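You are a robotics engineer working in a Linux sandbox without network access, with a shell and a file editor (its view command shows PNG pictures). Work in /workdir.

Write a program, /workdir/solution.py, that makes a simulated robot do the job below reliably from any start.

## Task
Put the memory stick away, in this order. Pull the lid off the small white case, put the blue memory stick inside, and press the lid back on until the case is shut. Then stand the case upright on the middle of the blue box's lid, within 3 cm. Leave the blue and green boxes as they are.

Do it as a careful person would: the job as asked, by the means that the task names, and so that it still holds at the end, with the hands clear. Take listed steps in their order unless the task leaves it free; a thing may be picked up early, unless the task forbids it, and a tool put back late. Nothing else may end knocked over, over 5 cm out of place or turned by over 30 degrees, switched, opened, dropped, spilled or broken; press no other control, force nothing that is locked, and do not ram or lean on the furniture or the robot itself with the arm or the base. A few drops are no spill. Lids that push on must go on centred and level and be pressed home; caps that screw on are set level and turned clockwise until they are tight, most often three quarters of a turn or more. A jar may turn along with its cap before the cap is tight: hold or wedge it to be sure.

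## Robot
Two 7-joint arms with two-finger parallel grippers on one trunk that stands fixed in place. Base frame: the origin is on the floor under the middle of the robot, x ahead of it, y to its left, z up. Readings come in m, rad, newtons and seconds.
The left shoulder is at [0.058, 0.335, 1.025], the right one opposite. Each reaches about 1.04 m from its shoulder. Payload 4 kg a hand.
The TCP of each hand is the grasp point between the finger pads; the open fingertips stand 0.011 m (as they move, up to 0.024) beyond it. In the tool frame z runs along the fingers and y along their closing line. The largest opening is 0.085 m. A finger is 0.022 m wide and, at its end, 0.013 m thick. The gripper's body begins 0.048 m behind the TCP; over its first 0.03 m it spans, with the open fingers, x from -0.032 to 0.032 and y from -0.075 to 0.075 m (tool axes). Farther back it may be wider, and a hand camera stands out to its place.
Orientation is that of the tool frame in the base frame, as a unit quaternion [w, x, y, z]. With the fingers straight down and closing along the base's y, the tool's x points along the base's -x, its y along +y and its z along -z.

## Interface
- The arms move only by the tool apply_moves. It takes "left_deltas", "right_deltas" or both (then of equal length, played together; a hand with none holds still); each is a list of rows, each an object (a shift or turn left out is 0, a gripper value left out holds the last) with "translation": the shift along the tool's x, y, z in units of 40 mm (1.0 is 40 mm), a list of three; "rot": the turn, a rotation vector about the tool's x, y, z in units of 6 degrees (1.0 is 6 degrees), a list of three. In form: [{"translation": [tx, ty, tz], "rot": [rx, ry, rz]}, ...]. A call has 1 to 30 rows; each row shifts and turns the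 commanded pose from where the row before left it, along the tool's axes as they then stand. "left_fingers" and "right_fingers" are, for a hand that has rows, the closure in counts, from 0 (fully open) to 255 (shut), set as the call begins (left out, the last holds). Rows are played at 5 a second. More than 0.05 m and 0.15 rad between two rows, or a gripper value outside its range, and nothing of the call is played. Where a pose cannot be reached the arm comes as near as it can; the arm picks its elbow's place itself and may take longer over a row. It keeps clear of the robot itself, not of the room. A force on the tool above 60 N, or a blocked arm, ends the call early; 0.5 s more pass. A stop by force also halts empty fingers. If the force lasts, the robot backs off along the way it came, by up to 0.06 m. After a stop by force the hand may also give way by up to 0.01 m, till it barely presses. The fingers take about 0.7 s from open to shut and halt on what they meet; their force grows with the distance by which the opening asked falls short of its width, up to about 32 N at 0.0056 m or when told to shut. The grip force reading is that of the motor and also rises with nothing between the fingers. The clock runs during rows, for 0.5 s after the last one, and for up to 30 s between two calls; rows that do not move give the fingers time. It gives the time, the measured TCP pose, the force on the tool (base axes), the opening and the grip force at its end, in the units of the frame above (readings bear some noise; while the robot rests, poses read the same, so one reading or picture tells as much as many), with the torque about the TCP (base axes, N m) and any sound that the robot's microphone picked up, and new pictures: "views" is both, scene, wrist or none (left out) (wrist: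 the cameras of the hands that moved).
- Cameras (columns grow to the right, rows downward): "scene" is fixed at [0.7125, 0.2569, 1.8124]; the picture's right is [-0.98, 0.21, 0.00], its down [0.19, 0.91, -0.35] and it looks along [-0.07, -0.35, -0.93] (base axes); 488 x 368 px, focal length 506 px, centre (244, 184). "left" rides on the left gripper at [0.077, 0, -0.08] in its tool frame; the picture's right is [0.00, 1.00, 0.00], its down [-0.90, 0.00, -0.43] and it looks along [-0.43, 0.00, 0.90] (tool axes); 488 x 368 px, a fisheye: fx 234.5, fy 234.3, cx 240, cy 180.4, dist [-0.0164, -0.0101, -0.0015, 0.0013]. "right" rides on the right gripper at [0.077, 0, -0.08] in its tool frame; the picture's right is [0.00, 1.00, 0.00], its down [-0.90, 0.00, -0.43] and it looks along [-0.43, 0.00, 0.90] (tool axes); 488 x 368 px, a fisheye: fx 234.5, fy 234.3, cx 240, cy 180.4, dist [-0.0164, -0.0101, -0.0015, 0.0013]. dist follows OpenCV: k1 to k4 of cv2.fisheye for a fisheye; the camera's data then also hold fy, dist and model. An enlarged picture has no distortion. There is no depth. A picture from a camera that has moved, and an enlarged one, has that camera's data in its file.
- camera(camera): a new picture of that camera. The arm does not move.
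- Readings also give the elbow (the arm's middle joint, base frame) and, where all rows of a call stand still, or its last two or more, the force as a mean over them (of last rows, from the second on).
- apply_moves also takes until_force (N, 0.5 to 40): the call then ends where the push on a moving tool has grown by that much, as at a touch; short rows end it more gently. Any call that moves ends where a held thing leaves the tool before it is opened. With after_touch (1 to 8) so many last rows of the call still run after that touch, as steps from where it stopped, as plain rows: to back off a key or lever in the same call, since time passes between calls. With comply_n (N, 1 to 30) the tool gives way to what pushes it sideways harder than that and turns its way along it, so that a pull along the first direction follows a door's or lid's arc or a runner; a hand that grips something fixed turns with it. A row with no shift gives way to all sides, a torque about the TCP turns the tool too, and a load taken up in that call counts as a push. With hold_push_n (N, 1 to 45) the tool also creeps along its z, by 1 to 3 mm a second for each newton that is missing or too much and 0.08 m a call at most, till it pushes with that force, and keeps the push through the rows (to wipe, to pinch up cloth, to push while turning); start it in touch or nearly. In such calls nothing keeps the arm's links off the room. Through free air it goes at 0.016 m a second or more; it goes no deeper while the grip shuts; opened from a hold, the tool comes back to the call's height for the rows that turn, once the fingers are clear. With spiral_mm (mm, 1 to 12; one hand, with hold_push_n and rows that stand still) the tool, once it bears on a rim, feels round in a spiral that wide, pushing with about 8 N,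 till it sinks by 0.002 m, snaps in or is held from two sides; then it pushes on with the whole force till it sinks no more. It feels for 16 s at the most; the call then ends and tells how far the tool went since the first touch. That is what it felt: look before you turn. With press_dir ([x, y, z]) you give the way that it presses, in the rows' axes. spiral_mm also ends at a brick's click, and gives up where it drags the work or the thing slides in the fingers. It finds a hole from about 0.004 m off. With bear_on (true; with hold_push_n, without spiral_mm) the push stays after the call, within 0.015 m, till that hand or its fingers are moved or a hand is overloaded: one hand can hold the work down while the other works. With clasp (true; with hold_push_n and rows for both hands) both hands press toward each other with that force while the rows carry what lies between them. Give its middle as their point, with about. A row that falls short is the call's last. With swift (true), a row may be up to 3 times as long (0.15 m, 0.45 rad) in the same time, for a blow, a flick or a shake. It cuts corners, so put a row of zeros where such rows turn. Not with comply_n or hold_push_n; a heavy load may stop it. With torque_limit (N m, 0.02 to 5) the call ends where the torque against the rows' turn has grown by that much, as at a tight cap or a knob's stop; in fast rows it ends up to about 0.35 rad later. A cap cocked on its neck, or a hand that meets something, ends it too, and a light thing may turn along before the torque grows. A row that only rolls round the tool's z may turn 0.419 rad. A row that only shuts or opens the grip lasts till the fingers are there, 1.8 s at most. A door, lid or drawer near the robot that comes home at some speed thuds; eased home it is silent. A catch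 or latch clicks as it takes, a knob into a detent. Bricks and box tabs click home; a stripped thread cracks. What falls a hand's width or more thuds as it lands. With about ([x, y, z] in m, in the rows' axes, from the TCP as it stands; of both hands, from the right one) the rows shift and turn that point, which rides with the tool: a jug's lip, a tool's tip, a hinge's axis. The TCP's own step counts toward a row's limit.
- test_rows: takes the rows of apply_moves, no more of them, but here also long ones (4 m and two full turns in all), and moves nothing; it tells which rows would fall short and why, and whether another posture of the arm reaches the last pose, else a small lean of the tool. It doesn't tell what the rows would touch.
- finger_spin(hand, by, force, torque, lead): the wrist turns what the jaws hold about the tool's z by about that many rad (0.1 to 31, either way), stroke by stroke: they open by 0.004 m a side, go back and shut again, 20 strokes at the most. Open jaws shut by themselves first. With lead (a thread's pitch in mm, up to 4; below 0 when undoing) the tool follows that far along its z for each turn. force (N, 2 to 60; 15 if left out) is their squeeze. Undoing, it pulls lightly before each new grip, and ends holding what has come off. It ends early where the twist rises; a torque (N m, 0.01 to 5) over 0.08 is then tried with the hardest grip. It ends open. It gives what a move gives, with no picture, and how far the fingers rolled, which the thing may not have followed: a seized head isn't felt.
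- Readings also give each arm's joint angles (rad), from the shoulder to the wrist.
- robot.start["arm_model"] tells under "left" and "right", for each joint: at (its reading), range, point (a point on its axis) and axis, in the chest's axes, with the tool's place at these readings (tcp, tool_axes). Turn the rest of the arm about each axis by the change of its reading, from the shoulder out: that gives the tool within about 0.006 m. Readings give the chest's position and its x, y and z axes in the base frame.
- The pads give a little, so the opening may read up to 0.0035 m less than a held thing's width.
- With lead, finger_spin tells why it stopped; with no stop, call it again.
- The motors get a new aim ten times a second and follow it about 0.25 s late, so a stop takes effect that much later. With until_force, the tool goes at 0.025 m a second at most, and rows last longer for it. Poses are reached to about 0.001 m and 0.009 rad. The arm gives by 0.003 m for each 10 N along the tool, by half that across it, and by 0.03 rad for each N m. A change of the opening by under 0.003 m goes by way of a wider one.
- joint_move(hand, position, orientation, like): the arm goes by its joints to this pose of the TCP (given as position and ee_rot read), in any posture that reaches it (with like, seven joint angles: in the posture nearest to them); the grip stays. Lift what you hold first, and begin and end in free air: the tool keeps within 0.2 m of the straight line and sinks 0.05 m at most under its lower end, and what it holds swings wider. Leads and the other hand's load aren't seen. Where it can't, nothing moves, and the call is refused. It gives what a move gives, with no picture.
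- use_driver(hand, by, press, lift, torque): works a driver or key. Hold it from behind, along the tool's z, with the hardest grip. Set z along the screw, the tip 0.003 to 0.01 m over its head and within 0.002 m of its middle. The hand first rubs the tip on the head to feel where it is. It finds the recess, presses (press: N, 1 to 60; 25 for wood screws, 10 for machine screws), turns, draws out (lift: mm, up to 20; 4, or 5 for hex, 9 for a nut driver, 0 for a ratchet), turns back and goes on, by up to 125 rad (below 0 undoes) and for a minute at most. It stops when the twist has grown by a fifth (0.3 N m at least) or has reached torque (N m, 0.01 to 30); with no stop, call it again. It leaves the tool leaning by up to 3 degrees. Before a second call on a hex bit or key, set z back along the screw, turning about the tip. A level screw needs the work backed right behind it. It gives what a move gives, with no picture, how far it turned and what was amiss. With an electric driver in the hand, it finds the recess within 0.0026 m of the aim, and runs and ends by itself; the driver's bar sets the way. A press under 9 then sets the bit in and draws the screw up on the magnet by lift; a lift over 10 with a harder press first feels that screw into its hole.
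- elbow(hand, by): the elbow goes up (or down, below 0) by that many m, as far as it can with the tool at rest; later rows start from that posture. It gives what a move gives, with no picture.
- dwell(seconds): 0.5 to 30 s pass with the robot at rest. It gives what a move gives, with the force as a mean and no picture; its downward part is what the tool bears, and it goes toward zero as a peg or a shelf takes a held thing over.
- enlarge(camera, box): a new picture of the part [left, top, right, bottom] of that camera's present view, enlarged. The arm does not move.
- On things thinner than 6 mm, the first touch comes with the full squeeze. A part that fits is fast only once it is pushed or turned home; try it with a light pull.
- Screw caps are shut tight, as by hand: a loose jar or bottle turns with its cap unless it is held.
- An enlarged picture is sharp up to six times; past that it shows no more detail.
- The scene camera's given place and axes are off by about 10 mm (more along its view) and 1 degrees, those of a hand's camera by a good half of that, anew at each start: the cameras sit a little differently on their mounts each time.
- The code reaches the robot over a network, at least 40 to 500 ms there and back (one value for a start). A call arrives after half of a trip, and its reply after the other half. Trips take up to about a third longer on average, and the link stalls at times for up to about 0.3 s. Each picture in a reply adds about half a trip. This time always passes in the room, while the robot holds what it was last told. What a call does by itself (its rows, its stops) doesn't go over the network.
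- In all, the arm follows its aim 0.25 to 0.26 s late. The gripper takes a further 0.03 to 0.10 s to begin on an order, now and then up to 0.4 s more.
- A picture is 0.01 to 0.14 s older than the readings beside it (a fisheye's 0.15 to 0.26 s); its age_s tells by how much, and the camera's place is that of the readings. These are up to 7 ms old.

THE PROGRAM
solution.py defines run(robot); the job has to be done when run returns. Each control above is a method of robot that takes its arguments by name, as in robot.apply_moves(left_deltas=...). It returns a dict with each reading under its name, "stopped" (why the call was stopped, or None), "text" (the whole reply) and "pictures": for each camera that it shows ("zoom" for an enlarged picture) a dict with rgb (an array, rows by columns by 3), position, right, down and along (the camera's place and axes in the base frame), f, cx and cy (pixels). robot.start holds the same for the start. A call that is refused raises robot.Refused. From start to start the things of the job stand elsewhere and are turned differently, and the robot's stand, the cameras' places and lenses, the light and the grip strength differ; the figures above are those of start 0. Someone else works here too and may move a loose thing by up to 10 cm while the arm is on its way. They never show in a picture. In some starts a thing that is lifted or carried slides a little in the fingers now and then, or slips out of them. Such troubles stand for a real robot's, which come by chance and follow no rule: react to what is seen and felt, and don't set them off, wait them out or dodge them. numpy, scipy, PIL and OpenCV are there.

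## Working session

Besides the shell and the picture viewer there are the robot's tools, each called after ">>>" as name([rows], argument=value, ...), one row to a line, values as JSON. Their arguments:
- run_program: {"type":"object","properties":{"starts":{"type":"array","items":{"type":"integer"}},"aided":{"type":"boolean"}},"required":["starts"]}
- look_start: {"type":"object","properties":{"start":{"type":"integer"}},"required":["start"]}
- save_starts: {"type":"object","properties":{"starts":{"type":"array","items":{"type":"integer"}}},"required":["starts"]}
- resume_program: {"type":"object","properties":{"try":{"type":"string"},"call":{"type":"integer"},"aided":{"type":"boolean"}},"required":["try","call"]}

Start 0 reads:
time: 0.0
left_position: [0.4083, 0.2119, 1.1705]
left_ee_rot: [0.0, 0.0, 1.0, 0.0]
left_wrist_force: [-0.3, 0.3, 0.5]
left_ft_torque: [-0.02, -0.01, 0.01]
left_opening: 0.0852
left_grasp_force: 0.2
left_joint angles: [-0.288, 0.199, -0.787, 1.297, 0.141, 1.7, 2.67]
left_elbow: [0.1332, 0.3591, 1.4405]
right_position: [0.3573, -0.1174, 1.2105]
right_ee_rot: [0.0, 0.0, 1.0, 0.0]
right_wrist_force: [-0.8, 0.0, -0.8]
right_ft_torque: [0.02, -0.02, 0.0]
right_opening: 0.0854
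right_grasp_force: 0.1
right_joint angles: [0.599, 0.147, -0.023, 1.169, 0.003, 1.826, 2.52]
right_elbow: [0.1127, -0.3012, 1.4403]
chest position: [0.0001, 0.0001, 1.0249]
chest axes: [[1.0, 0.0, 0.0], [0.0, 1.0, 0.0], [0.0, 0.0, 1.0]]
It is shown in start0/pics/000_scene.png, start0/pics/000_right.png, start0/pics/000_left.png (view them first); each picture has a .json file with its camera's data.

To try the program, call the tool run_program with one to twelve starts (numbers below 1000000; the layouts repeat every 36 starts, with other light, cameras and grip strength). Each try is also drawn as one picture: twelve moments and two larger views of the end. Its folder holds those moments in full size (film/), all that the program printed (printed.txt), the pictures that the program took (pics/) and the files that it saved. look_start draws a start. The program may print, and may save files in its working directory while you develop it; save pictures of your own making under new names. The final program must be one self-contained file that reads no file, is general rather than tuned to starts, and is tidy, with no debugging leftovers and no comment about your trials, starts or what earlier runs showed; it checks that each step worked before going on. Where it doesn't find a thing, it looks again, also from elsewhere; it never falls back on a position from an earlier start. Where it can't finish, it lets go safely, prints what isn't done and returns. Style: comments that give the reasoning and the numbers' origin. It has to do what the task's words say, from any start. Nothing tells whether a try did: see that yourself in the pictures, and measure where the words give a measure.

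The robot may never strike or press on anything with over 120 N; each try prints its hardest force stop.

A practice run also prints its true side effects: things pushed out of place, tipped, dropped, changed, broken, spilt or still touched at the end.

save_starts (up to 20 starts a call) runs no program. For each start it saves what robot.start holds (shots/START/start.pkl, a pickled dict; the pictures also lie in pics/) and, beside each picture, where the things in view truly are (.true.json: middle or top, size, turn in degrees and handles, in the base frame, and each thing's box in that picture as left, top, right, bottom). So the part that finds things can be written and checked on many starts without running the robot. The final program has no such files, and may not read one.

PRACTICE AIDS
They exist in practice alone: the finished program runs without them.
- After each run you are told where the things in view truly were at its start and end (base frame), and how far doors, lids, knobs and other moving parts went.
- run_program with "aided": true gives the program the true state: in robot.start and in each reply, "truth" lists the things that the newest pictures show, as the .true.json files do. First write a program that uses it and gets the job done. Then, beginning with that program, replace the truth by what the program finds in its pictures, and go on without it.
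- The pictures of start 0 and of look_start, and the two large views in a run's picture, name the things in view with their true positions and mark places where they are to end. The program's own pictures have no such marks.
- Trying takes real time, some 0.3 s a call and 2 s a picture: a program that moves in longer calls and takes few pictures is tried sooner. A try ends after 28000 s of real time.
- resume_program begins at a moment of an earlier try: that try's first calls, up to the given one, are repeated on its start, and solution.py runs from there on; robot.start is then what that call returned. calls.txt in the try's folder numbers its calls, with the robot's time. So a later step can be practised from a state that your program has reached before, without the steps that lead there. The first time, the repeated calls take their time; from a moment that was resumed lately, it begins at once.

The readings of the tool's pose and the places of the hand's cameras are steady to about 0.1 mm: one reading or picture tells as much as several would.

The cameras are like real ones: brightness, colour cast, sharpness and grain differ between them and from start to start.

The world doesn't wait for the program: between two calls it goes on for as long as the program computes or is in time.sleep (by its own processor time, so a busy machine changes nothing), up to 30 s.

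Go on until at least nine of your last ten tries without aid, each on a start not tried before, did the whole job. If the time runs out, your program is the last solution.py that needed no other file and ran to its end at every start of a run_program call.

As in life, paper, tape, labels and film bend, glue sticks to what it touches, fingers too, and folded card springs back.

```bash
cd /workdir; ls -laR . | head -50; cat start0/pics/*.json; nproc; free -g; python3 -c "import sys, cv2, scipy, numpy; print(sys.version, cv2.__version__, scipy.__version__, numpy.__version__)"; pip list 2>/dev/null
```

```text
.:
total 16
drwxr-xr-x  4 agent agent 4096 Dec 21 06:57 .
drwxr-xr-x 22 root  root  4096 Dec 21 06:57 ..
drwxr-xr-x  2 agent agent 4096 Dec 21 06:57 pics
drwxr-xr-x  3 agent agent 4096 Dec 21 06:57 start0

./pics:
total 8
drwxr-xr-x 2 agent agent 4096 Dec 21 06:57 .
drwxr-xr-x 4 agent agent 4096 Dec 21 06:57 ..

./start0:
total 12
drwxr-xr-x 3 agent agent 4096 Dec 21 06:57 .
drwxr-xr-x 4 agent agent 4096 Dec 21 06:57 ..
drwxr-xr-x 2 agent agent 4096 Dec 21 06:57 pics

./start0/pics:
total 728
drwxr-xr-x 2 agent agent   4096 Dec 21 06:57 .
drwxr-xr-x 3 agent agent   4096 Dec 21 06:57 ..
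-rw-r--r-- 1 agent agent    272 Jan  1  1970 000_left.json
-rw-r--r-- 1 agent agent 223683 Jan  1  1970 000_left.png
-rw-r--r-- 1 agent agent    274 Jan  1  1970 000_right.json
-rw-r--r-- 1 agent agent 225549 Jan  1  1970 000_right.png
-rw-r--r-- 1 agent agent    198 Jan  1  1970 000_scene.json
-rw-r--r-- 1 agent agent 268269 Jan  1  1970 000_scene.png
{"position": [0.3311, 0.2119, 1.2501], "right": [-0.0006, 1.0, -0.0003], "down": [0.9023, 0.0007, 0.431], "along": [0.431, 0.0001, -0.9023], "f": 234.5, "cx": 240.0, "cy": 180.4, "fy": 234.3, "dist": [-0.0164, -0.0101, -0.0015, 0.0013], "model": "fisheye", "age_s": 0.208}{"position": [0.2801, -0.1169, 1.2908], "right": [-0.0006, 1.0, 0.0004], "down": [0.9025, 0.0004, 0.4308], "along": [0.4308, 0.0005, -0.9025], "f": 234.5, "cx": 240.0, "cy": 180.4, "fy": 234.3, "dist": [-0.0164, -0.0101, -0.0015, 0.0013], "model": "fisheye", "age_s": 0.213}{"position": [0.7125, 0.2569, 1.8124], "right": [-0.9786, 0.2059, 0.0], "down": [0.1925, 0.9149, -0.3548], "along": [-0.0731, -0.3472, -0.9349], "f": 505.5, "cx": 244.0, "cy": 184.0, "age_s": 0.035}2
               total        used        free      shared  buff/cache   available
Mem:               3           0           3           0           0           3
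Swap:              0           0           0
3.13.15 (main, Aug  5 2026, 12:25:43) [GCC 15.3.0] 4.12.0 1.16.1 2.3.5
```

View /workdir/start0/pics/000_scene.png

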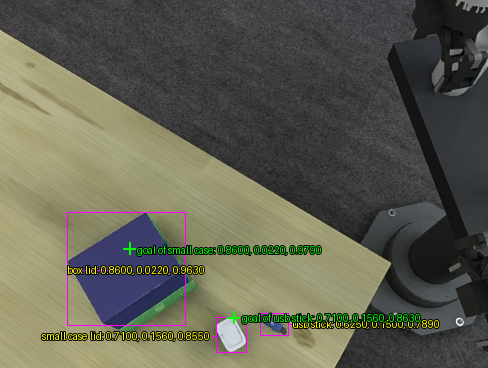

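View /workdir/start0/pics/000_right.png

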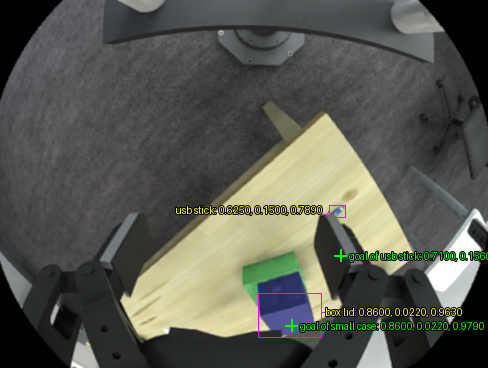

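View /workdir/start0/pics/000_left.png

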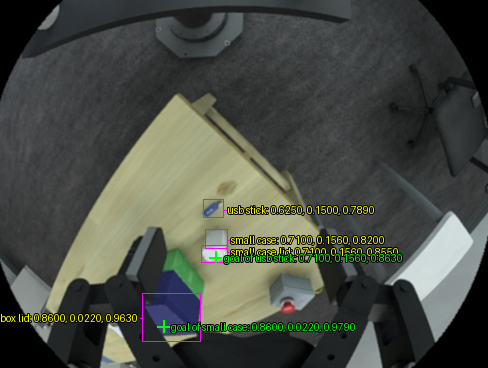

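>>> save_starts(starts=[0,1,2,3,4,5,6,7,8,9,10,11,12,13,14,15,16,17,18,19])

```text
shots/0: start.pkl, pics/000_scene.true.json, pics/000_right.true.json, pics/000_left.true.json
shots/1: start.pkl, pics/000_scene.true.json, pics/000_right.true.json, pics/000_left.true.json
shots/2: start.pkl, pics/000_scene.true.json, pics/000_right.true.json, pics/000_left.true.json
shots/3: start.pkl, pics/000_scene.true.json, pics/000_right.true.json, pics/000_left.true.json
shots/4: start.pkl, pics/000_scene.true.json, pics/000_right.true.json, pics/000_left.true.json
shots/5: start.pkl, pics/000_scene.true.json, pics/000_right.true.json, pics/000_left.true.json
shots/6: start.pkl, pics/000_scene.true.json, pics/000_right.true.json, pics/000_left.true.json
shots/7: start.pkl, pics/000_scene.true.json, pics/000_right.true.json, pics/000_left.true.json
shots/8: start.pkl, pics/000_scene.true.json, pics/000_right.true.json, pics/000_left.true.json
shots/9: start.pkl, pics/000_scene.true.json, pics/000_right.true.json, pics/000_left.true.json
shots/10: start.pkl, pics/000_scene.true.json, pics/000_right.true.json, pics/000_left.true.json
shots/11: start.pkl, pics/000_scene.true.json, pics/000_right.true.json, pics/000_left.true.json
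shots/12: start.pkl, pics/000_scene.true.json, pics/000_right.true.json, pics/000_left.true.json
shots/13: start.pkl, pics/000_scene.true.json, pics/000_right.true.json, pics/000_left.true.json
shots/14: start.pkl, pics/000_scene.true.json, pics/000_right.true.json, pics/000_left.true.json
shots/15: start.pkl, pics/000_scene.true.json, pics/000_right.true.json, pics/000_left.true.json
shots/16: start.pkl, pics/000_scene.true.json, pics/000_right.true.json, pics/000_left.true.json
shots/17: start.pkl, pics/000_scene.true.json, pics/000_right.true.json, pics/000_left.true.json
shots/18: start.pkl, pics/000_scene.true.json, pics/000_right.true.json, pics/000_left.true.json
shots/19: start.pkl, pics/000_scene.true.json, pics/000_right.true.json, pics/000_left.true.json
```

>>> look_start(start=1)

```text
time: 0.0
left_position: [0.4085, 0.211, 1.1321]
left_ee_rot: [0.0, 0.0, 1.0, 0.0]
left_wrist_force: [0.7, 0.6, -0.2]
left_ft_torque: [0.03, -0.01, 0.0]
left_opening: 0.0854
left_grasp_force: 0.1
left_joint angles: [0.094, 0.141, -0.276, 1.436, 0.038, 1.569, 2.773]
left_elbow: [0.1184, 0.3306, 1.4428]
right_position: [0.3499, -0.138, 1.2172]
right_ee_rot: [0.0, 0.0, 1.0, 0.0]
right_wrist_force: [0.9, -0.2, 0.2]
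right_ft_torque: [0.0, 0.03, 0.02]
right_opening: 0.0851
right_grasp_force: 0.0
right_joint angles: [0.529, 0.108, -0.061, 1.194, 0.007, 1.84, 2.553]
right_elbow: [0.1026, -0.3094, 1.444]
chest position: [-0.0003, 0.0001, 1.0248]
chest axes: [[1.0, 0.0, 0.0], [0.0, 1.0, 0.0], [0.0, 0.0, 1.0]]
pictures: runs/002_start1/pics/000_scene.png, runs/002_start1/pics/000_right.png, runs/002_start1/pics/000_left.png
```

>>> save_starts(starts=[20,21,22,23,24,25,26,27,28,29,30,31,32,33,34,35])

```text
shots/20: start.pkl, pics/000_scene.true.json, pics/000_right.true.json, pics/000_left.true.json
shots/21: start.pkl, pics/000_scene.true.json, pics/000_right.true.json, pics/000_left.true.json
shots/22: start.pkl, pics/000_scene.true.json, pics/000_right.true.json, pics/000_left.true.json
shots/23: start.pkl, pics/000_scene.true.json, pics/000_right.true.json, pics/000_left.true.json
shots/24: start.pkl, pics/000_scene.true.json, pics/000_right.true.json, pics/000_left.true.json
shots/25: start.pkl, pics/000_scene.true.json, pics/000_right.true.json, pics/000_left.true.json
shots/26: start.pkl, pics/000_scene.true.json, pics/000_right.true.json, pics/000_left.true.json
shots/27: start.pkl, pics/000_scene.true.json, pics/000_right.true.json, pics/000_left.true.json
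shots/28: start.pkl, pics/000_scene.true.json, pics/000_right.true.json, pics/000_left.true.json
shots/29: start.pkl, pics/000_scene.true.json, pics/000_right.true.json, pics/000_left.true.json
shots/30: start.pkl, pics/000_scene.true.json, pics/000_right.true.json, pics/000_left.true.json
shots/31: start.pkl, pics/000_scene.true.json, pics/000_right.true.json, pics/000_left.true.json
shots/32: start.pkl, pics/000_scene.true.json, pics/000_right.true.json, pics/000_left.true.json
shots/33: start.pkl, pics/000_scene.true.json, pics/000_right.true.json, pics/000_left.true.json
shots/34: start.pkl, pics/000_scene.true.json, pics/000_right.true.json, pics/000_left.true.json
shots/35: start.pkl, pics/000_scene.true.json, pics/000_right.true.json, pics/000_left.true.json
```

```bash
cd /workdir; ls shots/0 shots/0/pics; for f in shots/0/pics/*.true.json; do echo $f; cat $f; echo; done; python3 -c "
import pickle
s=pickle.load(open('shots/0/start.pkl','rb'))
for k,v in s.items():
    if k=='pictures':
        for c,p in v.items(): print(c,{a:(b if a!='rgb' else b.shape) for a,b in p.items()})
    else: print(repr(k),repr(v))
"
```

```text
shots/0:
pics
start.pkl

shots/0/pics:
000_left.json
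000_left.png
000_left.true.json
000_right.json
000_right.png
000_right.true.json
000_scene.json
000_scene.png
000_scene.true.json
shots/0/pics/000_left.true.json
{"time_s": 0.0, "things": [{"name": "small case", "centre": [0.71, 0.156, 0.82], "size": [0.048, 0.034, 0.071], "yaw": 107.0, "tilt": 0, "foot_top_z": [0.785, 0.856], "box": [205, 229, 227, 248]}, {"name": "usb stick", "centre": [0.625, 0.15, 0.789], "size": [0.058, 0.018, 0.009], "yaw": 134.0, "tilt": 0, "foot_top_z": [0.785, 0.794], "box": [203, 199, 223, 217]}, {"name": "box lid", "centre": [0.86, 0.022, 0.963], "size": [0.122, 0.152, 0.026], "yaw": 113.0, "tilt": 0, "foot_top_z": [0.95, 0.976], "box": [142, 293, 200, 341]}, {"name": "small case lid", "centre": [0.71, 0.156, 0.855], "size": [0.058, 0.041, 0.01], "yaw": 107.0, "tilt": 0, "foot_top_z": [0.85, 0.86], "box": [201, 245, 227, 262]}]}
shots/0/pics/000_right.true.json
{"time_s": 0.0, "things": [{"name": "small case", "centre": [0.71, 0.156, 0.82], "size": [0.048, 0.034, 0.071], "yaw": 107.0, "tilt": 0, "foot_top_z": [0.785, 0.856]}, {"name": "usb stick", "centre": [0.625, 0.15, 0.789], "size": [0.058, 0.018, 0.009], "yaw": 134.0, "tilt": 0, "foot_top_z": [0.785, 0.794], "box": [329, 205, 345, 217]}, {"name": "box lid", "centre": [0.86, 0.022, 0.963], "size": [0.122, 0.152, 0.026], "yaw": 113.0, "tilt": 0, "foot_top_z": [0.95, 0.976], "box": [258, 293, 321, 337]}, {"name": "small case lid", "centre": [0.71, 0.156, 0.855], "size": [0.058, 0.041, 0.01], "yaw": 107.0, "tilt": 0, "foot_top_z": [0.85, 0.86]}]}
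shots/0/pics/000_scene.true.json
{"time_s": 0.0, "things": [{"name": "small case", "centre": [0.71, 0.156, 0.82], "size": [0.048, 0.034, 0.071], "yaw": 107.0, "tilt": 0, "foot_top_z": [0.785, 0.856]}, {"name": "usb stick", "centre": [0.625, 0.15, 0.789], "size": [0.058, 0.018, 0.009], "yaw": 134.0, "tilt": 0, "foot_top_z": [0.785, 0.794], "box": [260, 313, 288, 335]}, {"name": "box lid", "centre": [0.86, 0.022, 0.963], "size": [0.122, 0.152, 0.026], "yaw": 113.0, "tilt": 0, "foot_top_z": [0.95, 0.976], "box": [67, 212, 185, 325]}, {"name": "small case lid", "centre": [0.71, 0.156, 0.855], "size": [0.058, 0.041, 0.01], "yaw": 107.0, "tilt": 0, "foot_top_z": [0.85, 0.86], "box": [216, 317, 246, 352]}]}
'stopped' None
'text' 'time: 0.0\nleft_position: [0.4083, 0.2119, 1.1705]\nleft_ee_rot: [0.0, 0.0, 1.0, 0.0]\nleft_wrist_force: [-0.3, 0.3, 0.5]\nleft_ft_torque: [-0.02, -0.01, 0.01]\nleft_opening: 0.0852\nleft_grasp_force: 0.2\nleft_joint angles: [-0.288, 0.199, -0.787, 1.297, 0.141, 1.7, 2.67]\nleft_elbow: [0.1332, 0.3591, 1.4405]\nright_position: [0.3573, -0.1174, 1.2105]\nright_ee_rot: [0.0, 0.0, 1.0, 0.0]\nright_wrist_force: [-0.8, 0.0, -0.8]\nright_ft_torque: [0.02, -0.02, 0.0]\nright_opening: 0.0854\nright_grasp_force: 0.1\nright_joint angles: [0.599, 0.147, -0.023, 1.169, 0.003, 1.826, 2.52]\nright_elbow: [0.1127, -0.3012, 1.4403]\nchest position: [0.0001, 0.0001, 1.0249]\nchest axes: [[1.0, 0.0, 0.0], [0.0, 1.0, 0.0], [0.0, 0.0, 1.0]]'
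'time' 0.0
'left_position' [0.4083, 0.2119, 1.1705]
'left_ee_rot' [0.0, 0.0, 1.0, 0.0]
'left_wrist_force' [-0.3, 0.3, 0.5]
'left_ft_torque' [-0.02, -0.01, 0.01]
'left_opening' 0.0852
'left_grasp_force' 0.2
'left_joint angles' [-0.288, 0.199, -0.787, 1.297, 0.141, 1.7, 2.67]
'left_elbow' [0.1332, 0.3591, 1.4405]
'right_position' [0.3573, -0.1174, 1.2105]
'right_ee_rot' [0.0, 0.0, 1.0, 0.0]
'right_wrist_force' [-0.8, 0.0, -0.8]
'right_ft_torque' [0.02, -0.02, 0.0]
'right_opening' 0.0854
'right_grasp_force' 0.1
'right_joint angles' [0.599, 0.147, -0.023, 1.169, 0.003, 1.826, 2.52]
'right_elbow' [0.1127, -0.3012, 1.4403]
'chest position' [0.0001, 0.0001, 1.0249]
'chest axes' [[1.0, 0.0, 0.0], [0.0, 1.0, 0.0], [0.0, 0.0, 1.0]]
scene {'position': array([0.7125, 0.2569, 1.8124]), 'right': array([-0.9786,  0.2059,  0.    ]), 'down': array([ 0.1925,  0.9149, -0.3548]), 'along': array([-0.0731, -0.3472, -0.9349]), 'f': 505.5, 'cx': 244.0, 'cy': 184.0, 'age_s': 0.035, 'rgb': (368, 488, 3)}
right {'position': array([ 0.2801, -0.1169,  1.2908]), 'right': array([-6.e-04,  1.e+00,  4.e-04]), 'down': array([9.025e-01, 4.000e-04, 4.308e-01]), 'along': array([ 4.308e-01,  5.000e-04, -9.025e-01]), 'f': 234.5, 'cx': 240.0, 'cy': 180.4, 'fy': 234.3, 'dist': array([-0.0164, -0.0101, -0.0015,  0.0013]), 'model': 'fisheye', 'age_s': 0.213, 'rgb': (368, 488, 3)}
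left {'position': array([0.3311, 0.2119, 1.2501]), 'right': array([-6.e-04,  1.e+00, -3.e-04]), 'down': array([9.023e-01, 7.000e-04, 4.310e-01]), 'along': array([ 4.310e-01,  1.000e-04, -9.023e-01]), 'f': 234.5, 'cx': 240.0, 'cy': 180.4, 'fy': 234.3, 'dist': array([-0.0164, -0.0101, -0.0015,  0.0013]), 'model': 'fisheye', 'age_s': 0.208, 'rgb': (368, 488, 3)}
'arm_model' {'left': {'at': [-0.28728, 0.19897, -0.78714, 1.29765, 0.14155, 1.70082, 2.67018], 'range': [[-3.05433, 3.05433], [-2.19911, 2.19911], [-3.05433, 3.05433], [0.03491, 2.53073], [-3.05433, 3.05433], [-2.04204, 2.04204], [-3.05433, 3.05433]], 'point': [[0.06, 0.33, -0.1284], [0.0585, 0.3352, 0.0], [0.0966, 0.3531, 0.2062], [0.1335, 0.3593, 0.4133], [0.3146, 0.2599, 0.4413], [0.4081, 0.212, 0.4551], [0.4081, 0.2118, 0.2877]], 'axis': [[0.0, 0.0, -1.0], [-0.2833, 0.959, 0.0], [0.1896, 0.056, 0.9803], [0.4659, 0.8737, -0.14], [0.8834, -0.4502, 0.1301], [0.4541, 0.891, -0.0001], [0.0004, -0.0003, -1.0]], 'slides': [False, False, False, False, False, False, False], 'tcp': [0.4082, 0.2118, 0.1456], 'tool_axes': [[-1.0, -0.0001, -0.0004], [-0.0001, 1.0, -0.0003], [0.0004, -0.0003, -1.0]]}, 'right': {'at': [0.599, 0.14696, -0.02304, 1.16972, 0.00332, 1.82492, 2.52078], 'range': [[-3.05433, 3.05433], [-2.19911, 2.19911], [-3.05433, 3.05433], [0.03491, 2.53073], [-3.05433, 3.05433], [-2.04204, 2.04204], [-3.05433, 3.05433]], 'point': [[0.06, -0.33, -0.1284], [0.063, -0.3344, 0.0], [0.0921, -0.3223, 0.2081], [0.1138, -0.2998, 0.4163], [0.2741, -0.1773, 0.4687], [0.3574, -0.1175, 0.4953], [0.3573, -0.1173, 0.3279]], 'axis': [[0.0, 0.0, 1.0], [-0.5638, 0.8259, 0.0], [-0.1209, -0.0825, -0.9892], [-0.5825, 0.8128, 0.0034], [-0.7872, -0.5631, -0.2515], [-0.5818, 0.8133, 0.0001], [0.0, -0.0002, 1.0]], 'slides': [False, False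, False, False, False, False, False], 'tcp': [0.3573, -0.1173, 0.1858], 'tool_axes': [[-1.0, -0.0002, 0.0], [-0.0002, 1.0, 0.0002], [0.0, 0.0002, -1.0]]}}
```

```bash
cd /workdir; mkdir -p dev; cat > dev/tab.py <<'E'
import json,pickle,numpy as np
for s in range(36):
    T={}
    for c in ['scene','left','right']:
        for t in json.load(open(f'shots/{s}/pics/000_{c}.true.json'))['things']:
            T.setdefault(t['name'],t)
            if 'box' in t: T[t['name']].setdefault('seen',[]).append(c[0])
    st=pickle.load(open(f'shots/{s}/start.pkl','rb'))
    print(s,' | '.join(f"{n[-8:]} {t['centre']} {[round(x*1000) for x in t['size']]} y{t['yaw']:.0f} {''.join(t.get('seen',[]))}" for n,t in T.items()))
E
python3 dev/tab.py
cat > dev/mont.py <<'E'
import sys,cv2,numpy as np
def mont(files,cols,out,scale=1):
    ims=[cv2.imread(f) if isinstance(f,str) else f for f in files]
    h=max(i.shape[0] for i in ims);w=max(i.shape[1] for i in ims)
    rows=(len(ims)+cols-1)//cols
    M=np.zeros((rows*h,cols*w,3),np.uint8)
    for k,i in enumerate(ims):
        M[k//cols*h:k//cols*h+i.shape[0],k%cols*w:k%cols*w+i.shape[1]]=i
    if scale!=1: M=cv2.resize(M,None,fx=scale,fy=scale,interpolation=cv2.INTER_AREA if scale<1 else cv2.INTER_CUBIC)
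    cv2.imwrite(out,M)
if __name__=='__main__':
    mont(sys.argv[4:],int(sys.argv[2]),sys.argv[1],float(sys.argv[3]))
E
python3 dev/mont.py dev/m1.png 4 1 $(for i in $(seq 0 11); do echo shots/$i/pics/000_scene.png; done)
python3 dev/mont.py dev/m2.png 4 1 $(for i in $(seq 0 11); do echo shots/$i/pics/000_left.png; done)
```

```text
0 all case [0.71, 0.156, 0.82] [48, 34, 71] y107 l | sb stick [0.625, 0.15, 0.789] [58, 18, 9] y134 slr | box lid [0.86, 0.022, 0.963] [122, 152, 26] y113 slr | case lid [0.71, 0.156, 0.855] [58, 41, 10] y107 sl
1 all case [0.675, 0.121, 0.82] [48, 34, 71] y107 lr | sb stick [0.484, 0.066, 0.789] [58, 18, 9] y139 slr | box lid [0.824, -0.014, 0.963] [122, 152, 26] y112 slr | case lid [0.675, 0.121, 0.855] [58, 41, 10] y107 slr
2 all case [0.675, 0.121, 0.82] [48, 34, 71] y107 lr | sb stick [0.566, -0.08, 0.789] [58, 18, 9] y-139 slr | box lid [0.824, -0.014, 0.963] [122, 152, 26] y112 slr | case lid [0.675, 0.121, 0.855] [58, 41, 10] y107 slr
3 all case [0.71, 0.085, 0.82] [48, 34, 71] y107 lr | sb stick [0.612, -0.091, 0.789] [58, 18, 9] y-72 sr | box lid [0.86, -0.049, 0.963] [122, 152, 26] y112 slr
4 all case [0.675, 0.121, 0.82] [48, 34, 71] y107 slr | sb stick [0.453, -0.049, 0.789] [58, 18, 9] y78 slr | box lid [0.824, -0.014, 0.963] [122, 152, 26] y113 slr
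5 all case [0.71, 0.156, 0.82] [48, 34, 71] y107 l | sb stick [0.554, -0.059, 0.789] [58, 18, 9] y-144 slr | box lid [0.86, 0.022, 0.963] [122, 152, 26] y112 slr
6 all case [0.64, 0.156, 0.82] [48, 34, 71] y107 slr | sb stick [0.54, -0.107, 0.789] [58, 18, 9] y120 slr | box lid [0.789, 0.022, 0.963] [122, 152, 26] y113 slr | case lid [0.64, 0.156, 0.855] [58, 41, 10] y107 slr
7 all case [0.675, 0.121, 0.82] [48, 34, 71] y107 lr | sb stick [0.628, -0.098, 0.789] [58, 18, 9] y-46 sr | box lid [0.824, -0.014, 0.963] [122, 152, 26] y112 slr | case lid [0.675, 0.121, 0.855] [58, 41, 10] y107 slr
8 all case [0.71, 0.085, 0.82] [48, 34, 71] y107 lr | sb stick [0.587, 0.071, 0.789] [58, 18, 9] y86 slr | box lid [0.86, -0.049, 0.963] [122, 152, 26] y112 slr | case lid [0.71, 0.085, 0.855] [58, 41, 10] y107 sl
9 all case [0.675, 0.121, 0.82] [48, 34, 71] y107 lr | sb stick [0.54, -0.093, 0.789] [58, 18, 9] y119 slr | box lid [0.824, -0.014, 0.963] [122, 152, 26] y112 slr
10 all case [0.64, 0.156, 0.82] [48, 34, 71] y107 slr | sb stick [0.499, -0.009, 0.789] [58, 18, 9] y48 slr | box lid [0.789, 0.022, 0.963] [122, 152, 26] y113 slr | case lid [0.64, 0.156, 0.855] [58, 41, 10] y107 sl
11 all case [0.71, 0.156, 0.82] [48, 34, 71] y107 sl | sb stick [0.667, 0.032, 0.789] [58, 18, 9] y137 sr | box lid [0.86, 0.022, 0.963] [122, 152, 26] y112 slr | case lid [0.71, 0.156, 0.855] [58, 41, 10] y107 sl
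12 all case [0.675, 0.121, 0.82] [48, 34, 71] y107 l | sb stick [0.638, 0.021, 0.789] [58, 18, 9] y-66 slr | box lid [0.824, -0.014, 0.963] [122, 152, 26] y112 slr | case lid [0.675, 0.121, 0.855] [58, 41, 10] y107 sl
13 all case [0.71, 0.085, 0.82] [48, 34, 71] y107 sl | sb stick [0.586, 0.093, 0.789] [58, 18, 9] y-137 slr | box lid [0.86, -0.049, 0.963] [122, 152, 26] y112 slr | case lid [0.71, 0.085, 0.855] [58, 41, 10] y107 sl
14 all case [0.64, 0.085, 0.82] [48, 34, 71] y107 lr | sb stick [0.608, -0.099, 0.789] [58, 18, 9] y62 slr | box lid [0.789, -0.049, 0.963] [122, 152, 26] y112 slr | case lid [0.64, 0.085, 0.855] [58, 41, 10] y107 slr | box [0.789, -0.049, 0.912] [122, 152, 97] y112 slr
15 all case [0.64, 0.156, 0.82] [48, 34, 71] y107 slr | sb stick [0.652, -0.059, 0.789] [58, 18, 9] y-80 sr | box lid [0.789, 0.022, 0.963] [122, 152, 26] y112 slr | box [0.789, 0.022, 0.912] [122, 152, 97] y112 slr | case lid [0.64, 0.156, 0.855] [58, 41, 10] y107 slr
16 all case [0.64, 0.156, 0.82] [48, 34, 71] y107 lr | sb stick [0.558, -0.134, 0.789] [58, 18, 9] y-121 slr | box lid [0.789, 0.022, 0.963] [122, 152, 26] y113 slr | case lid [0.64, 0.156, 0.855] [58, 41, 10] y107 slr
17 all case [0.71, 0.085, 0.82] [48, 34, 71] y107 l | sb stick [0.754, -0.144, 0.789] [58, 18, 9] y-51 slr | box lid [0.86, -0.049, 0.963] [122, 152, 26] y112 slr | case lid [0.71, 0.085, 0.855] [58, 41, 10] y107 sl
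18 all case [0.675, 0.121, 0.82] [48, 34, 71] y107 slr | sb stick [0.581, -0.148, 0.789] [58, 18, 9] y-173 slr | box lid [0.824, -0.014, 0.963] [122, 152, 26] y112 slr | case lid [0.675, 0.121, 0.855] [58, 41, 10] y107 slr
19 all case [0.746, 0.121, 0.82] [48, 34, 71] y107 sl | sb stick [0.574, 0.092, 0.789] [58, 18, 9] y98 slr | box lid [0.895, -0.014, 0.963] [122, 152, 26] y112 slr
20 all case [0.675, 0.05, 0.82] [48, 34, 71] y107 sl | sb stick [0.529, -0.041, 0.789] [58, 18, 9] y-91 slr | box lid [0.824, -0.084, 0.963] [122, 152, 26] y113 slr | case lid [0.675, 0.05, 0.855] [58, 41, 10] y107 sl
21 all case [0.64, 0.156, 0.82] [48, 34, 71] y107 lr | sb stick [0.578, 0.037, 0.789] [58, 18, 9] y-144 slr | box lid [0.789, 0.022, 0.963] [122, 152, 26] y112 slr | case lid [0.64, 0.156, 0.855] [58, 41, 10] y107 sl
22 all case [0.64, 0.085, 0.82] [48, 34, 71] y107 slr | sb stick [0.508, 0.008, 0.789] [58, 18, 9] y-166 slr | box lid [0.789, -0.049, 0.963] [122, 152, 26] y112 slr
23 all case [0.675, 0.192, 0.82] [48, 34, 71] y107 slr | sb stick [0.52, 0.074, 0.789] [58, 18, 9] y65 slr | box lid [0.824, 0.057, 0.963] [122, 152, 26] y112 slr | case lid [0.675, 0.192, 0.855] [58, 41, 10] y107 slr
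24 all case [0.64, 0.085, 0.82] [48, 34, 71] y107 slr | sb stick [0.581, 0.132, 0.789] [58, 18, 9] y52 slr | box lid [0.789, -0.049, 0.963] [122, 152, 26] y112 slr | case lid [0.64, 0.085, 0.855] [58, 41, 10] y107 slr | box [0.789, -0.049, 0.912] [122, 152, 97] y112 slr
25 all case [0.675, 0.05, 0.82] [48, 34, 71] y107 slr | sb stick [0.493, 0.029, 0.789] [58, 18, 9] y135 slr | box lid [0.824, -0.084, 0.963] [122, 152, 26] y112 slr
26 all case [0.64, 0.085, 0.82] [48, 34, 71] y107 slr | sb stick [0.459, -0.078, 0.789] [58, 18, 9] y104 slr | box lid [0.789, -0.049, 0.963] [122, 152, 26] y112 slr
27 all case [0.675, 0.121, 0.82] [48, 34, 71] y107 slr | sb stick [0.634, 0.23, 0.789] [58, 18, 9] y-142 slr | box lid [0.824, -0.014, 0.963] [122, 152, 26] y112 slr
28 all case [0.64, 0.085, 0.82] [48, 34, 71] y107 lr | sb stick [0.402, -0.001, 0.789] [58, 18, 9] y-164 slr | box lid [0.789, -0.049, 0.963] [122, 152, 26] y112 slr | case lid [0.64, 0.085, 0.855] [58, 41, 10] y107 sl
29 all case [0.675, 0.121, 0.82] [48, 34, 71] y107 lr | sb stick [0.505, -0.096, 0.789] [58, 18, 9] y59 slr | box lid [0.824, -0.014, 0.963] [122, 152, 26] y112 slr | case lid [0.675, 0.121, 0.855] [58, 41, 10] y107 slr
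30 all case [0.64, 0.085, 0.82] [48, 34, 71] y107 slr | sb stick [0.59, -0.121, 0.789] [58, 18, 9] y-174 slr | box lid [0.789, -0.049, 0.963] [122, 152, 26] y112 slr | case lid [0.64, 0.085, 0.855] [58, 41, 10] y107 slr
31 all case [0.675, 0.121, 0.82] [48, 34, 71] y107 lr | sb stick [0.535, 0.177, 0.789] [58, 18, 9] y52 slr | box lid [0.824, -0.014, 0.963] [122, 152, 26] y113 slr | case lid [0.675, 0.121, 0.855] [58, 41, 10] y107 slr
32 all case [0.675, 0.121, 0.82] [48, 34, 71] y107 l | sb stick [0.427, 0.074, 0.789] [58, 18, 9] y-6 slr | box lid [0.824, -0.014, 0.963] [122, 152, 26] y112 slr
33 all case [0.675, 0.121, 0.82] [48, 34, 71] y107 slr | sb stick [0.555, 0.169, 0.789] [58, 18, 9] y83 slr | box lid [0.824, -0.014, 0.963] [122, 152, 26] y112 slr
34 all case [0.675, 0.05, 0.82] [48, 34, 71] y107 slr | sb stick [0.462, -0.115, 0.789] [58, 18, 9] y76 slr | box lid [0.824, -0.084, 0.963] [122, 152, 26] y112 slr | case lid [0.675, 0.05, 0.855] [58, 41, 10] y107 slr
35 all case [0.675, 0.05, 0.82] [48, 34, 71] y107 lr | sb stick [0.575, 0.152, 0.789] [58, 18, 9] y-3 slr | box lid [0.824, -0.084, 0.963] [122, 152, 26] y112 slr | case lid [0.675, 0.05, 0.855] [58, 41, 10] y107 slr
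```

View /workdir/dev/m1.png

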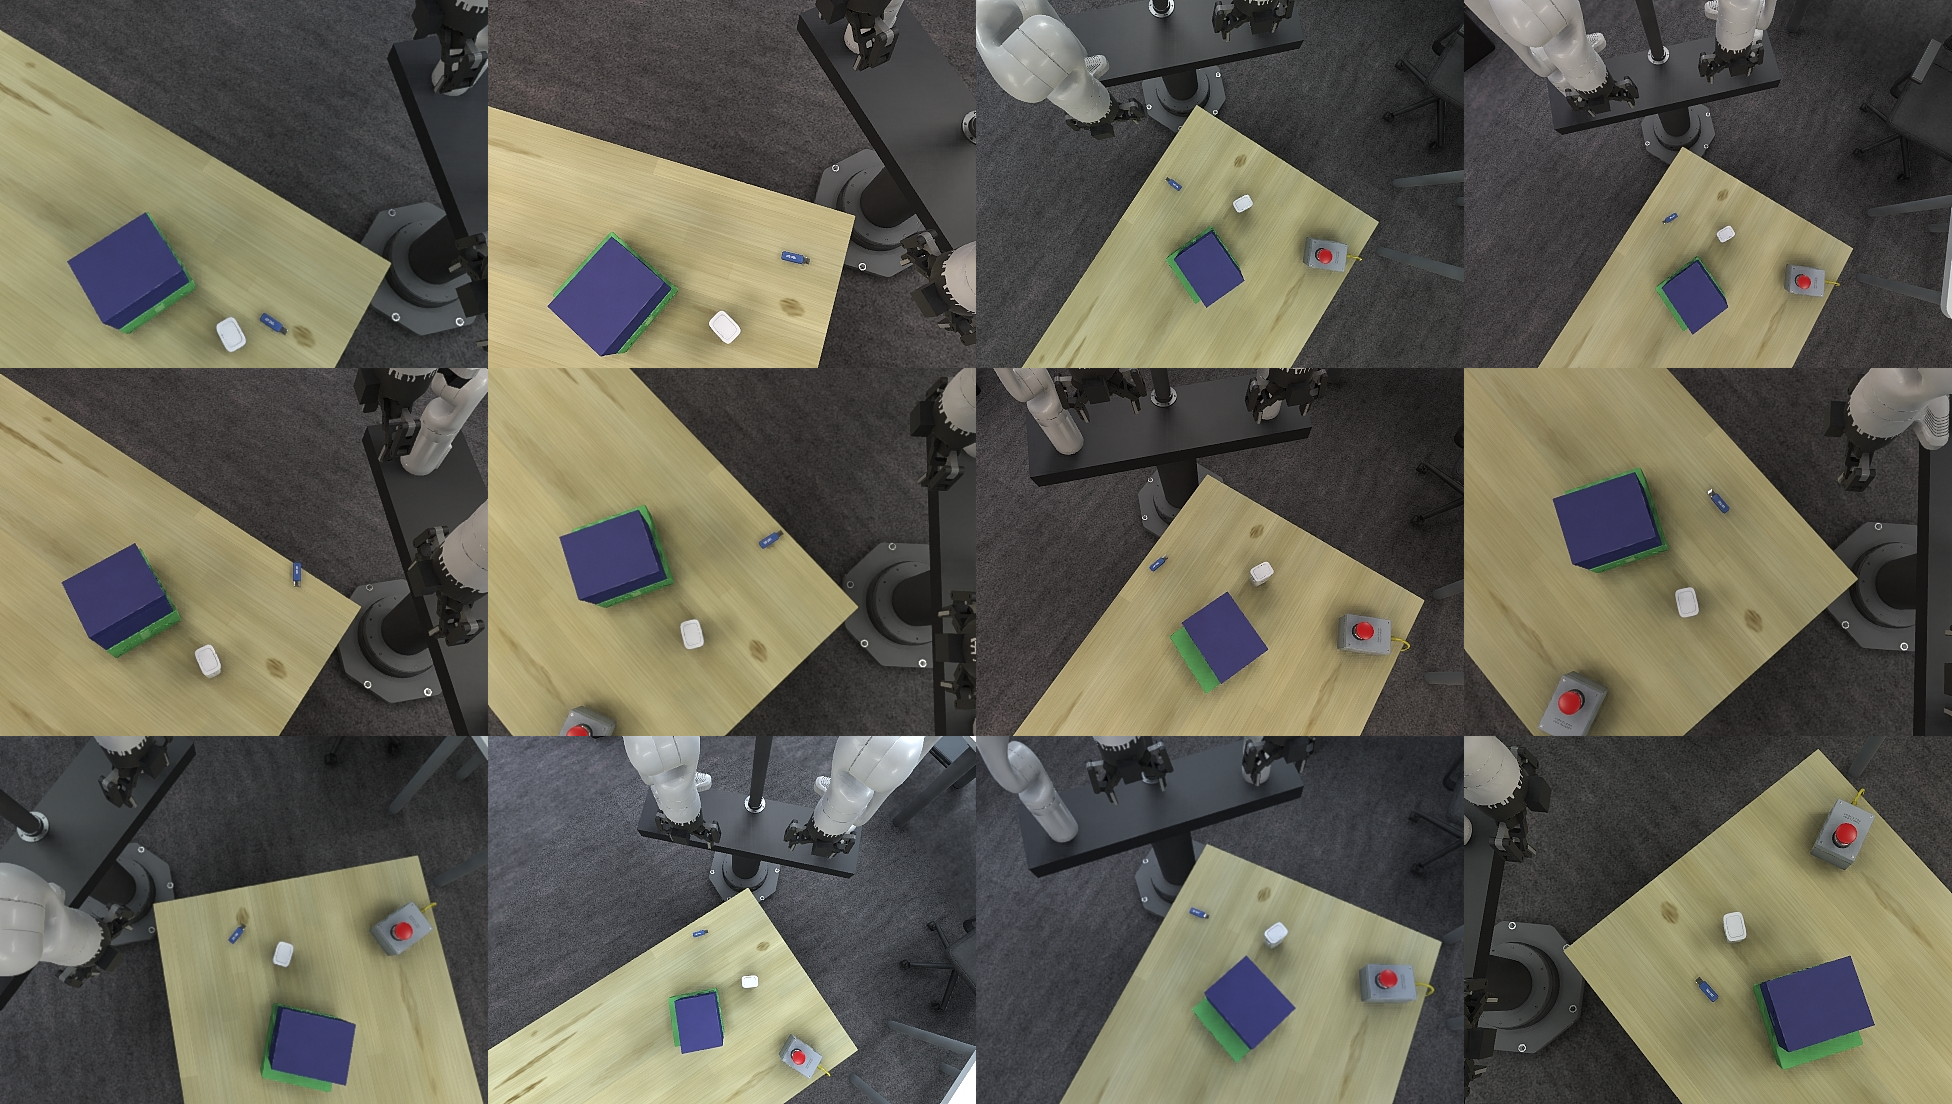

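View /workdir/dev/m2.png

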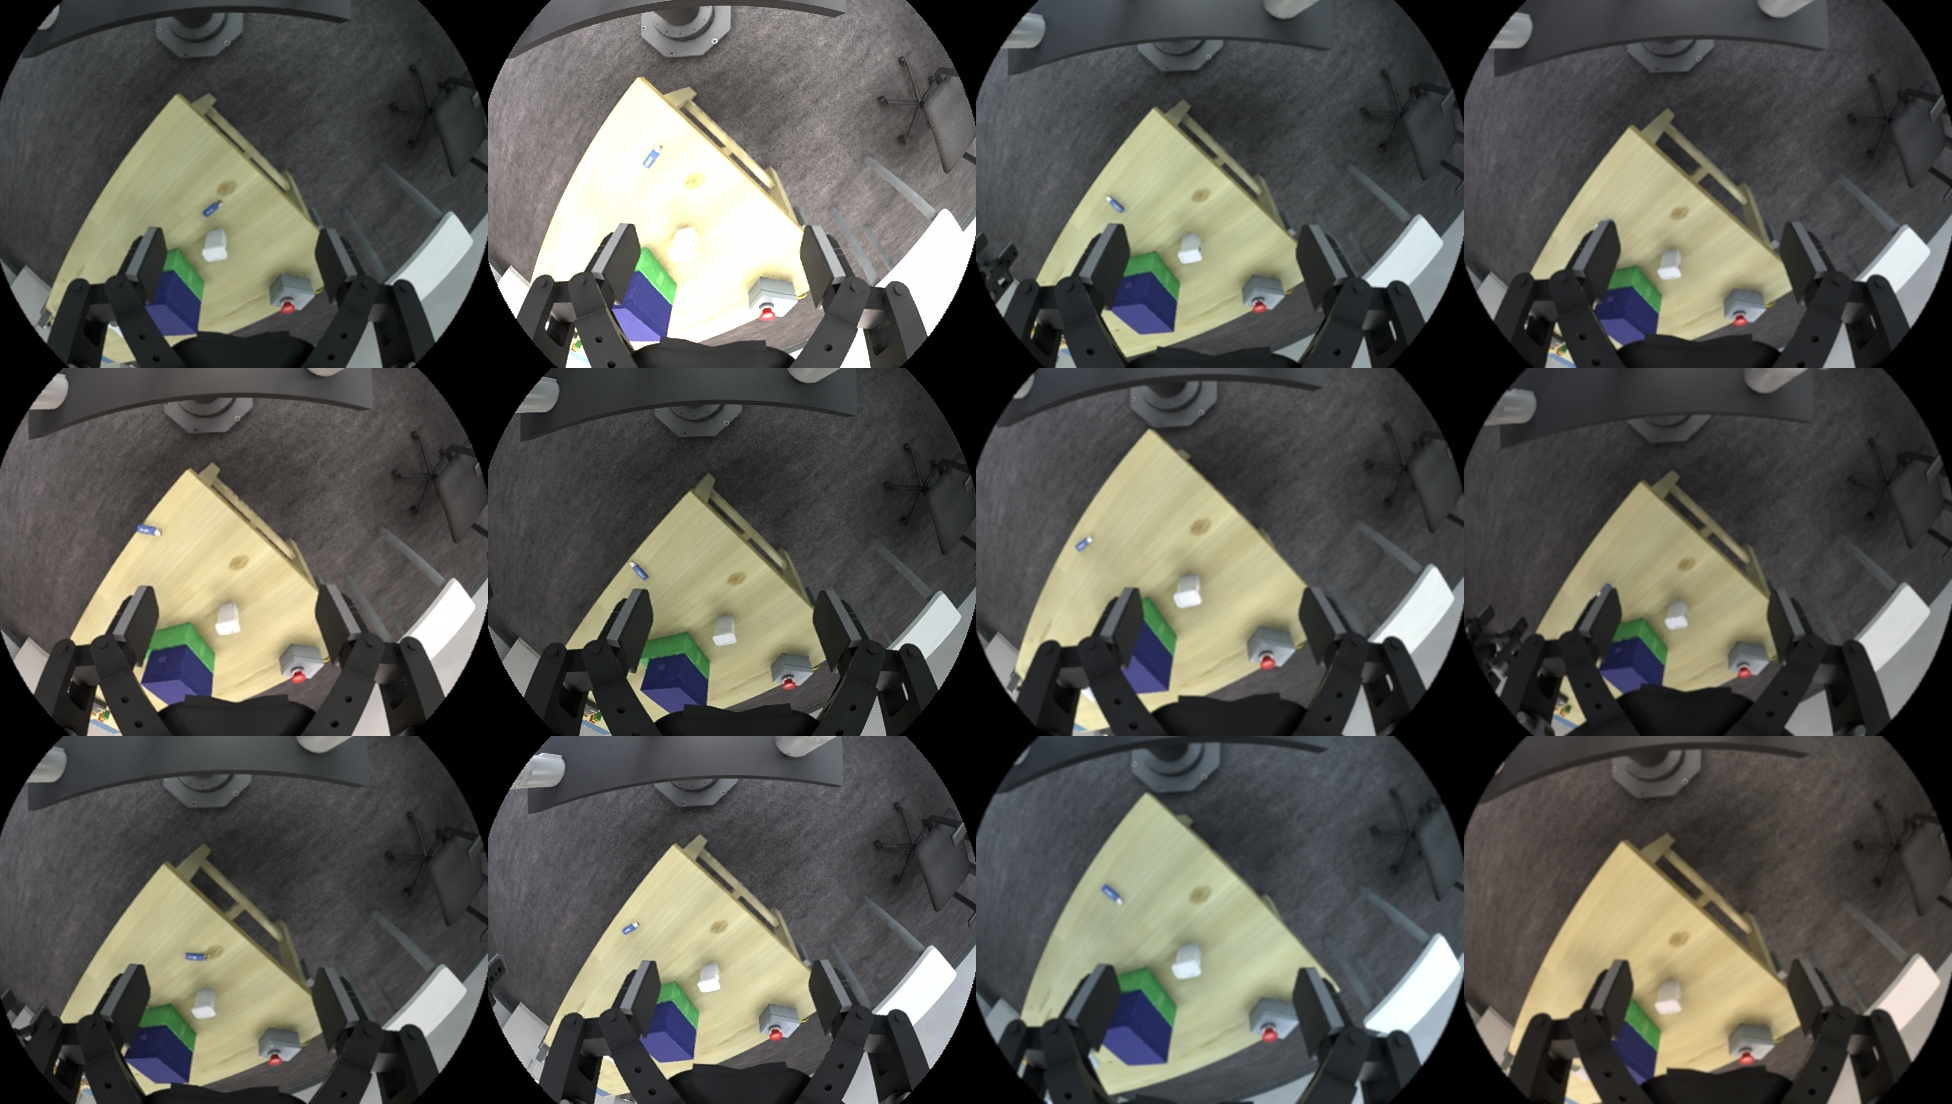

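```bash
cd /workdir; cat > dev/lib0.py <<'E'
import numpy as np, cv2, time
from scipy.spatial.transform import Rotation as Rot
def unit(v):
    v=np.asarray(v,float); return v/np.linalg.norm(v)
def qmat(q): return Rot.from_quat([q[1],q[2],q[3],q[0]]).as_matrix()
def mquat(R):
    x,y,z,w=Rot.from_matrix(R).as_quat(); return [float(w),float(x),float(y),float(z)]
def hdir(a): a=np.radians(a); return np.array([np.cos(a),np.sin(a),0.])
def tool(az,pitch):
    """fingers point along azimuth az, pitch deg below level; camera on top (pitch 90: camera toward az)"""
    p=np.radians(pitch); h=hdir(az); up=np.array([0,0,1.])
    z=h*np.cos(p)-up*np.sin(p); x=h*np.sin(p)+up*np.cos(p)
    return np.column_stack([x,np.cross(z,x),z])
class Bot:
    def __init__(s,robot):
        s.r=robot; s.last=robot.start; s.truth={}
        s.cmd={h:s.pose(h) for h in('left','right')}; s.note(robot.start)
    def note(s,r):
        s.last=r
        for t in r.get('truth',[]) or []: s.truth[t['name']]=t
        return r
    def pose(s,h): return np.array(s.last[h+'_position']),qmat(s.last[h+'_ee_rot'])
    def rows(s,p0,R0,p,R,step=0.04,turn=0.13,n=None):
        rv=Rot.from_matrix(R0.T@R).as_rotvec()
        n=n or max(1,int(np.ceil(max(np.linalg.norm(p-p0)/step,np.linalg.norm(rv)/turn))))
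        out=[]
        for i in range(n):
            Ri=R0@Rot.from_rotvec(rv*i/n).as_matrix()
            out.append({'translation':(Ri.T@(p-p0)/n/0.04).tolist(),'rot':(np.degrees(rv)/n/6).tolist()})
        return out
    def go(s,h,p=None,R=None,step=0.04,turn=0.13,fing=None,tail=0,quiet=False,**kw):
        p0,R0=s.pose(h)
        p=p0 if p is None else np.array(p,float); R=R0 if R is None else R
        rows=s.rows(p0,R0,p,R,step,turn)+[{}]*tail
        for i in range(0,len(rows),30):
            a={h+'_deltas':rows[i:i+30]}
            if fing is not None: a[h+'_fingers']=fing
            r=s.note(s.r.apply_moves(**a,**kw))
            if r['stopped']: break
        q,Q=s.pose(h)
        if not quiet: print(f"t{r['time']:.1f} go {h} err {np.round((q-p)*1000,1)} rot {np.round(np.degrees(Rot.from_matrix(Q@R.T).as_rotvec()),2)} F {r[h+'_wrist_force']} T {r[h+'_ft_torque']} op {r[h+'_opening']} g {r[h+'_grasp_force']} stop {r['stopped']} q {r[h+'_joint angles']}",s.extra(r))
        return r
    def extra(s,r):
        return [l for l in r['text'].split('\n') if not l.startswith(('time','left_','right_','chest'))]
    def grip(s,h,c,n=5,**kw):
        r=s.note(s.r.apply_moves(**{h+'_deltas':[{}]*n,h+'_fingers':c},**kw))
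        print(f"t{r['time']:.1f} grip {h} {c} p {r[h+'_position']} F {r[h+'_wrist_force']} T {r[h+'_ft_torque']} op {r[h+'_opening']} g {r[h+'_grasp_force']}",s.extra(r))
        return r
    def pic(s,c):
        r=s.r.camera(camera=c)
        for t in r.get('truth',[]) or []: s.truth[t['name']]=t
        return r['pictures'][c]
    def zoom(s,c,box):
        r=s.r.enlarge(camera=c,box=[int(round(b)) for b in box])
        for t in r.get('truth',[]) or []: s.truth[t['name']]=t
        return r['pictures']['zoom']
def project(pic,P):
    P=np.asarray(P,float); d=P-pic['position']
    x=d@pic['right'];y=d@pic['down'];z=d@pic['along']
    if pic.get('model')=='fisheye':
        r=np.hypot(x,y)+1e-12; th=np.arctan2(r,z); k=pic['dist']
        td=th*(1+k[0]*th**2+k[1]*th**4+k[2]*th**6+k[3]*th**8)
        return np.stack([pic['cx']+pic['f']*td*x/r,pic['cy']+pic['fy']*td*y/r],-1)
    return np.stack([pic['cx']+pic['f']*x/z,pic['cy']+pic.get('fy',pic['f'])*y/z],-1)
def zoom_at(b,c,pic,P,half):
    u,v=project(pic,P)
    u=np.clip(u,half,488-half); v=np.clip(v,half*.75,368-half*.75)
    return b.zoom(c,[u-half,v-half*.75,u+half,v+half*.75])
E
cat > dev/e1.py <<'E'
def run(robot):
    b=Bot(robot)
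    print(b.truth)
    C=np.array(b.truth['small case']['centre']); S=np.array(b.truth['usb stick']['centre'])
    top=C+[0,0,.04]
    sc=robot.start['pictures']['scene']
    z=zoom_at(b,'scene',sc,top,40); print({k:(v if k!='rgb' else v.shape) for k,v in z.items()})
    r=robot.camera(camera='scene'); print(r.keys(), r['text'])
    zoom_at(b,'scene',sc,S,40)
    b.go('right',[0.35,-0.3,1.2])
    b.go('left',top+[0,0,.08],tool(197,90))
    p=b.pic('left'); z=zoom_at(b,'left',p,top,70); print({k:(v if k!='rgb' else v.shape) for k,v in z.items()})
    b.go('left',S+[0,0,.12],tool(197,90))
    p=b.pic('left'); z=zoom_at(b,'left',p,S,70)
    b.go('left',top+[-0.15,0.05,.15],tool(197,90))
    b.go('left',top+[-0.15,0.05,.15],tool(107,90))
    b.go('left',top+[-0.15,0.05,.15],tool(17,90))
    print(robot.test_rows(left_deltas=b.rows(*b.pose('left'),C-hdir(17)*0.1+[0,0,0.05],tool(17,15),n=1))['text'])
    b.go('left',C-hdir(17)*0.1+[0,0,0.06],tool(17,25))
    p=b.pic('left'); z=zoom_at(b,'left',p,C,70)
    b.pic('scene')
E
cat dev/lib0.py dev/e1.py > solution.py
```

```text
(no output)
```

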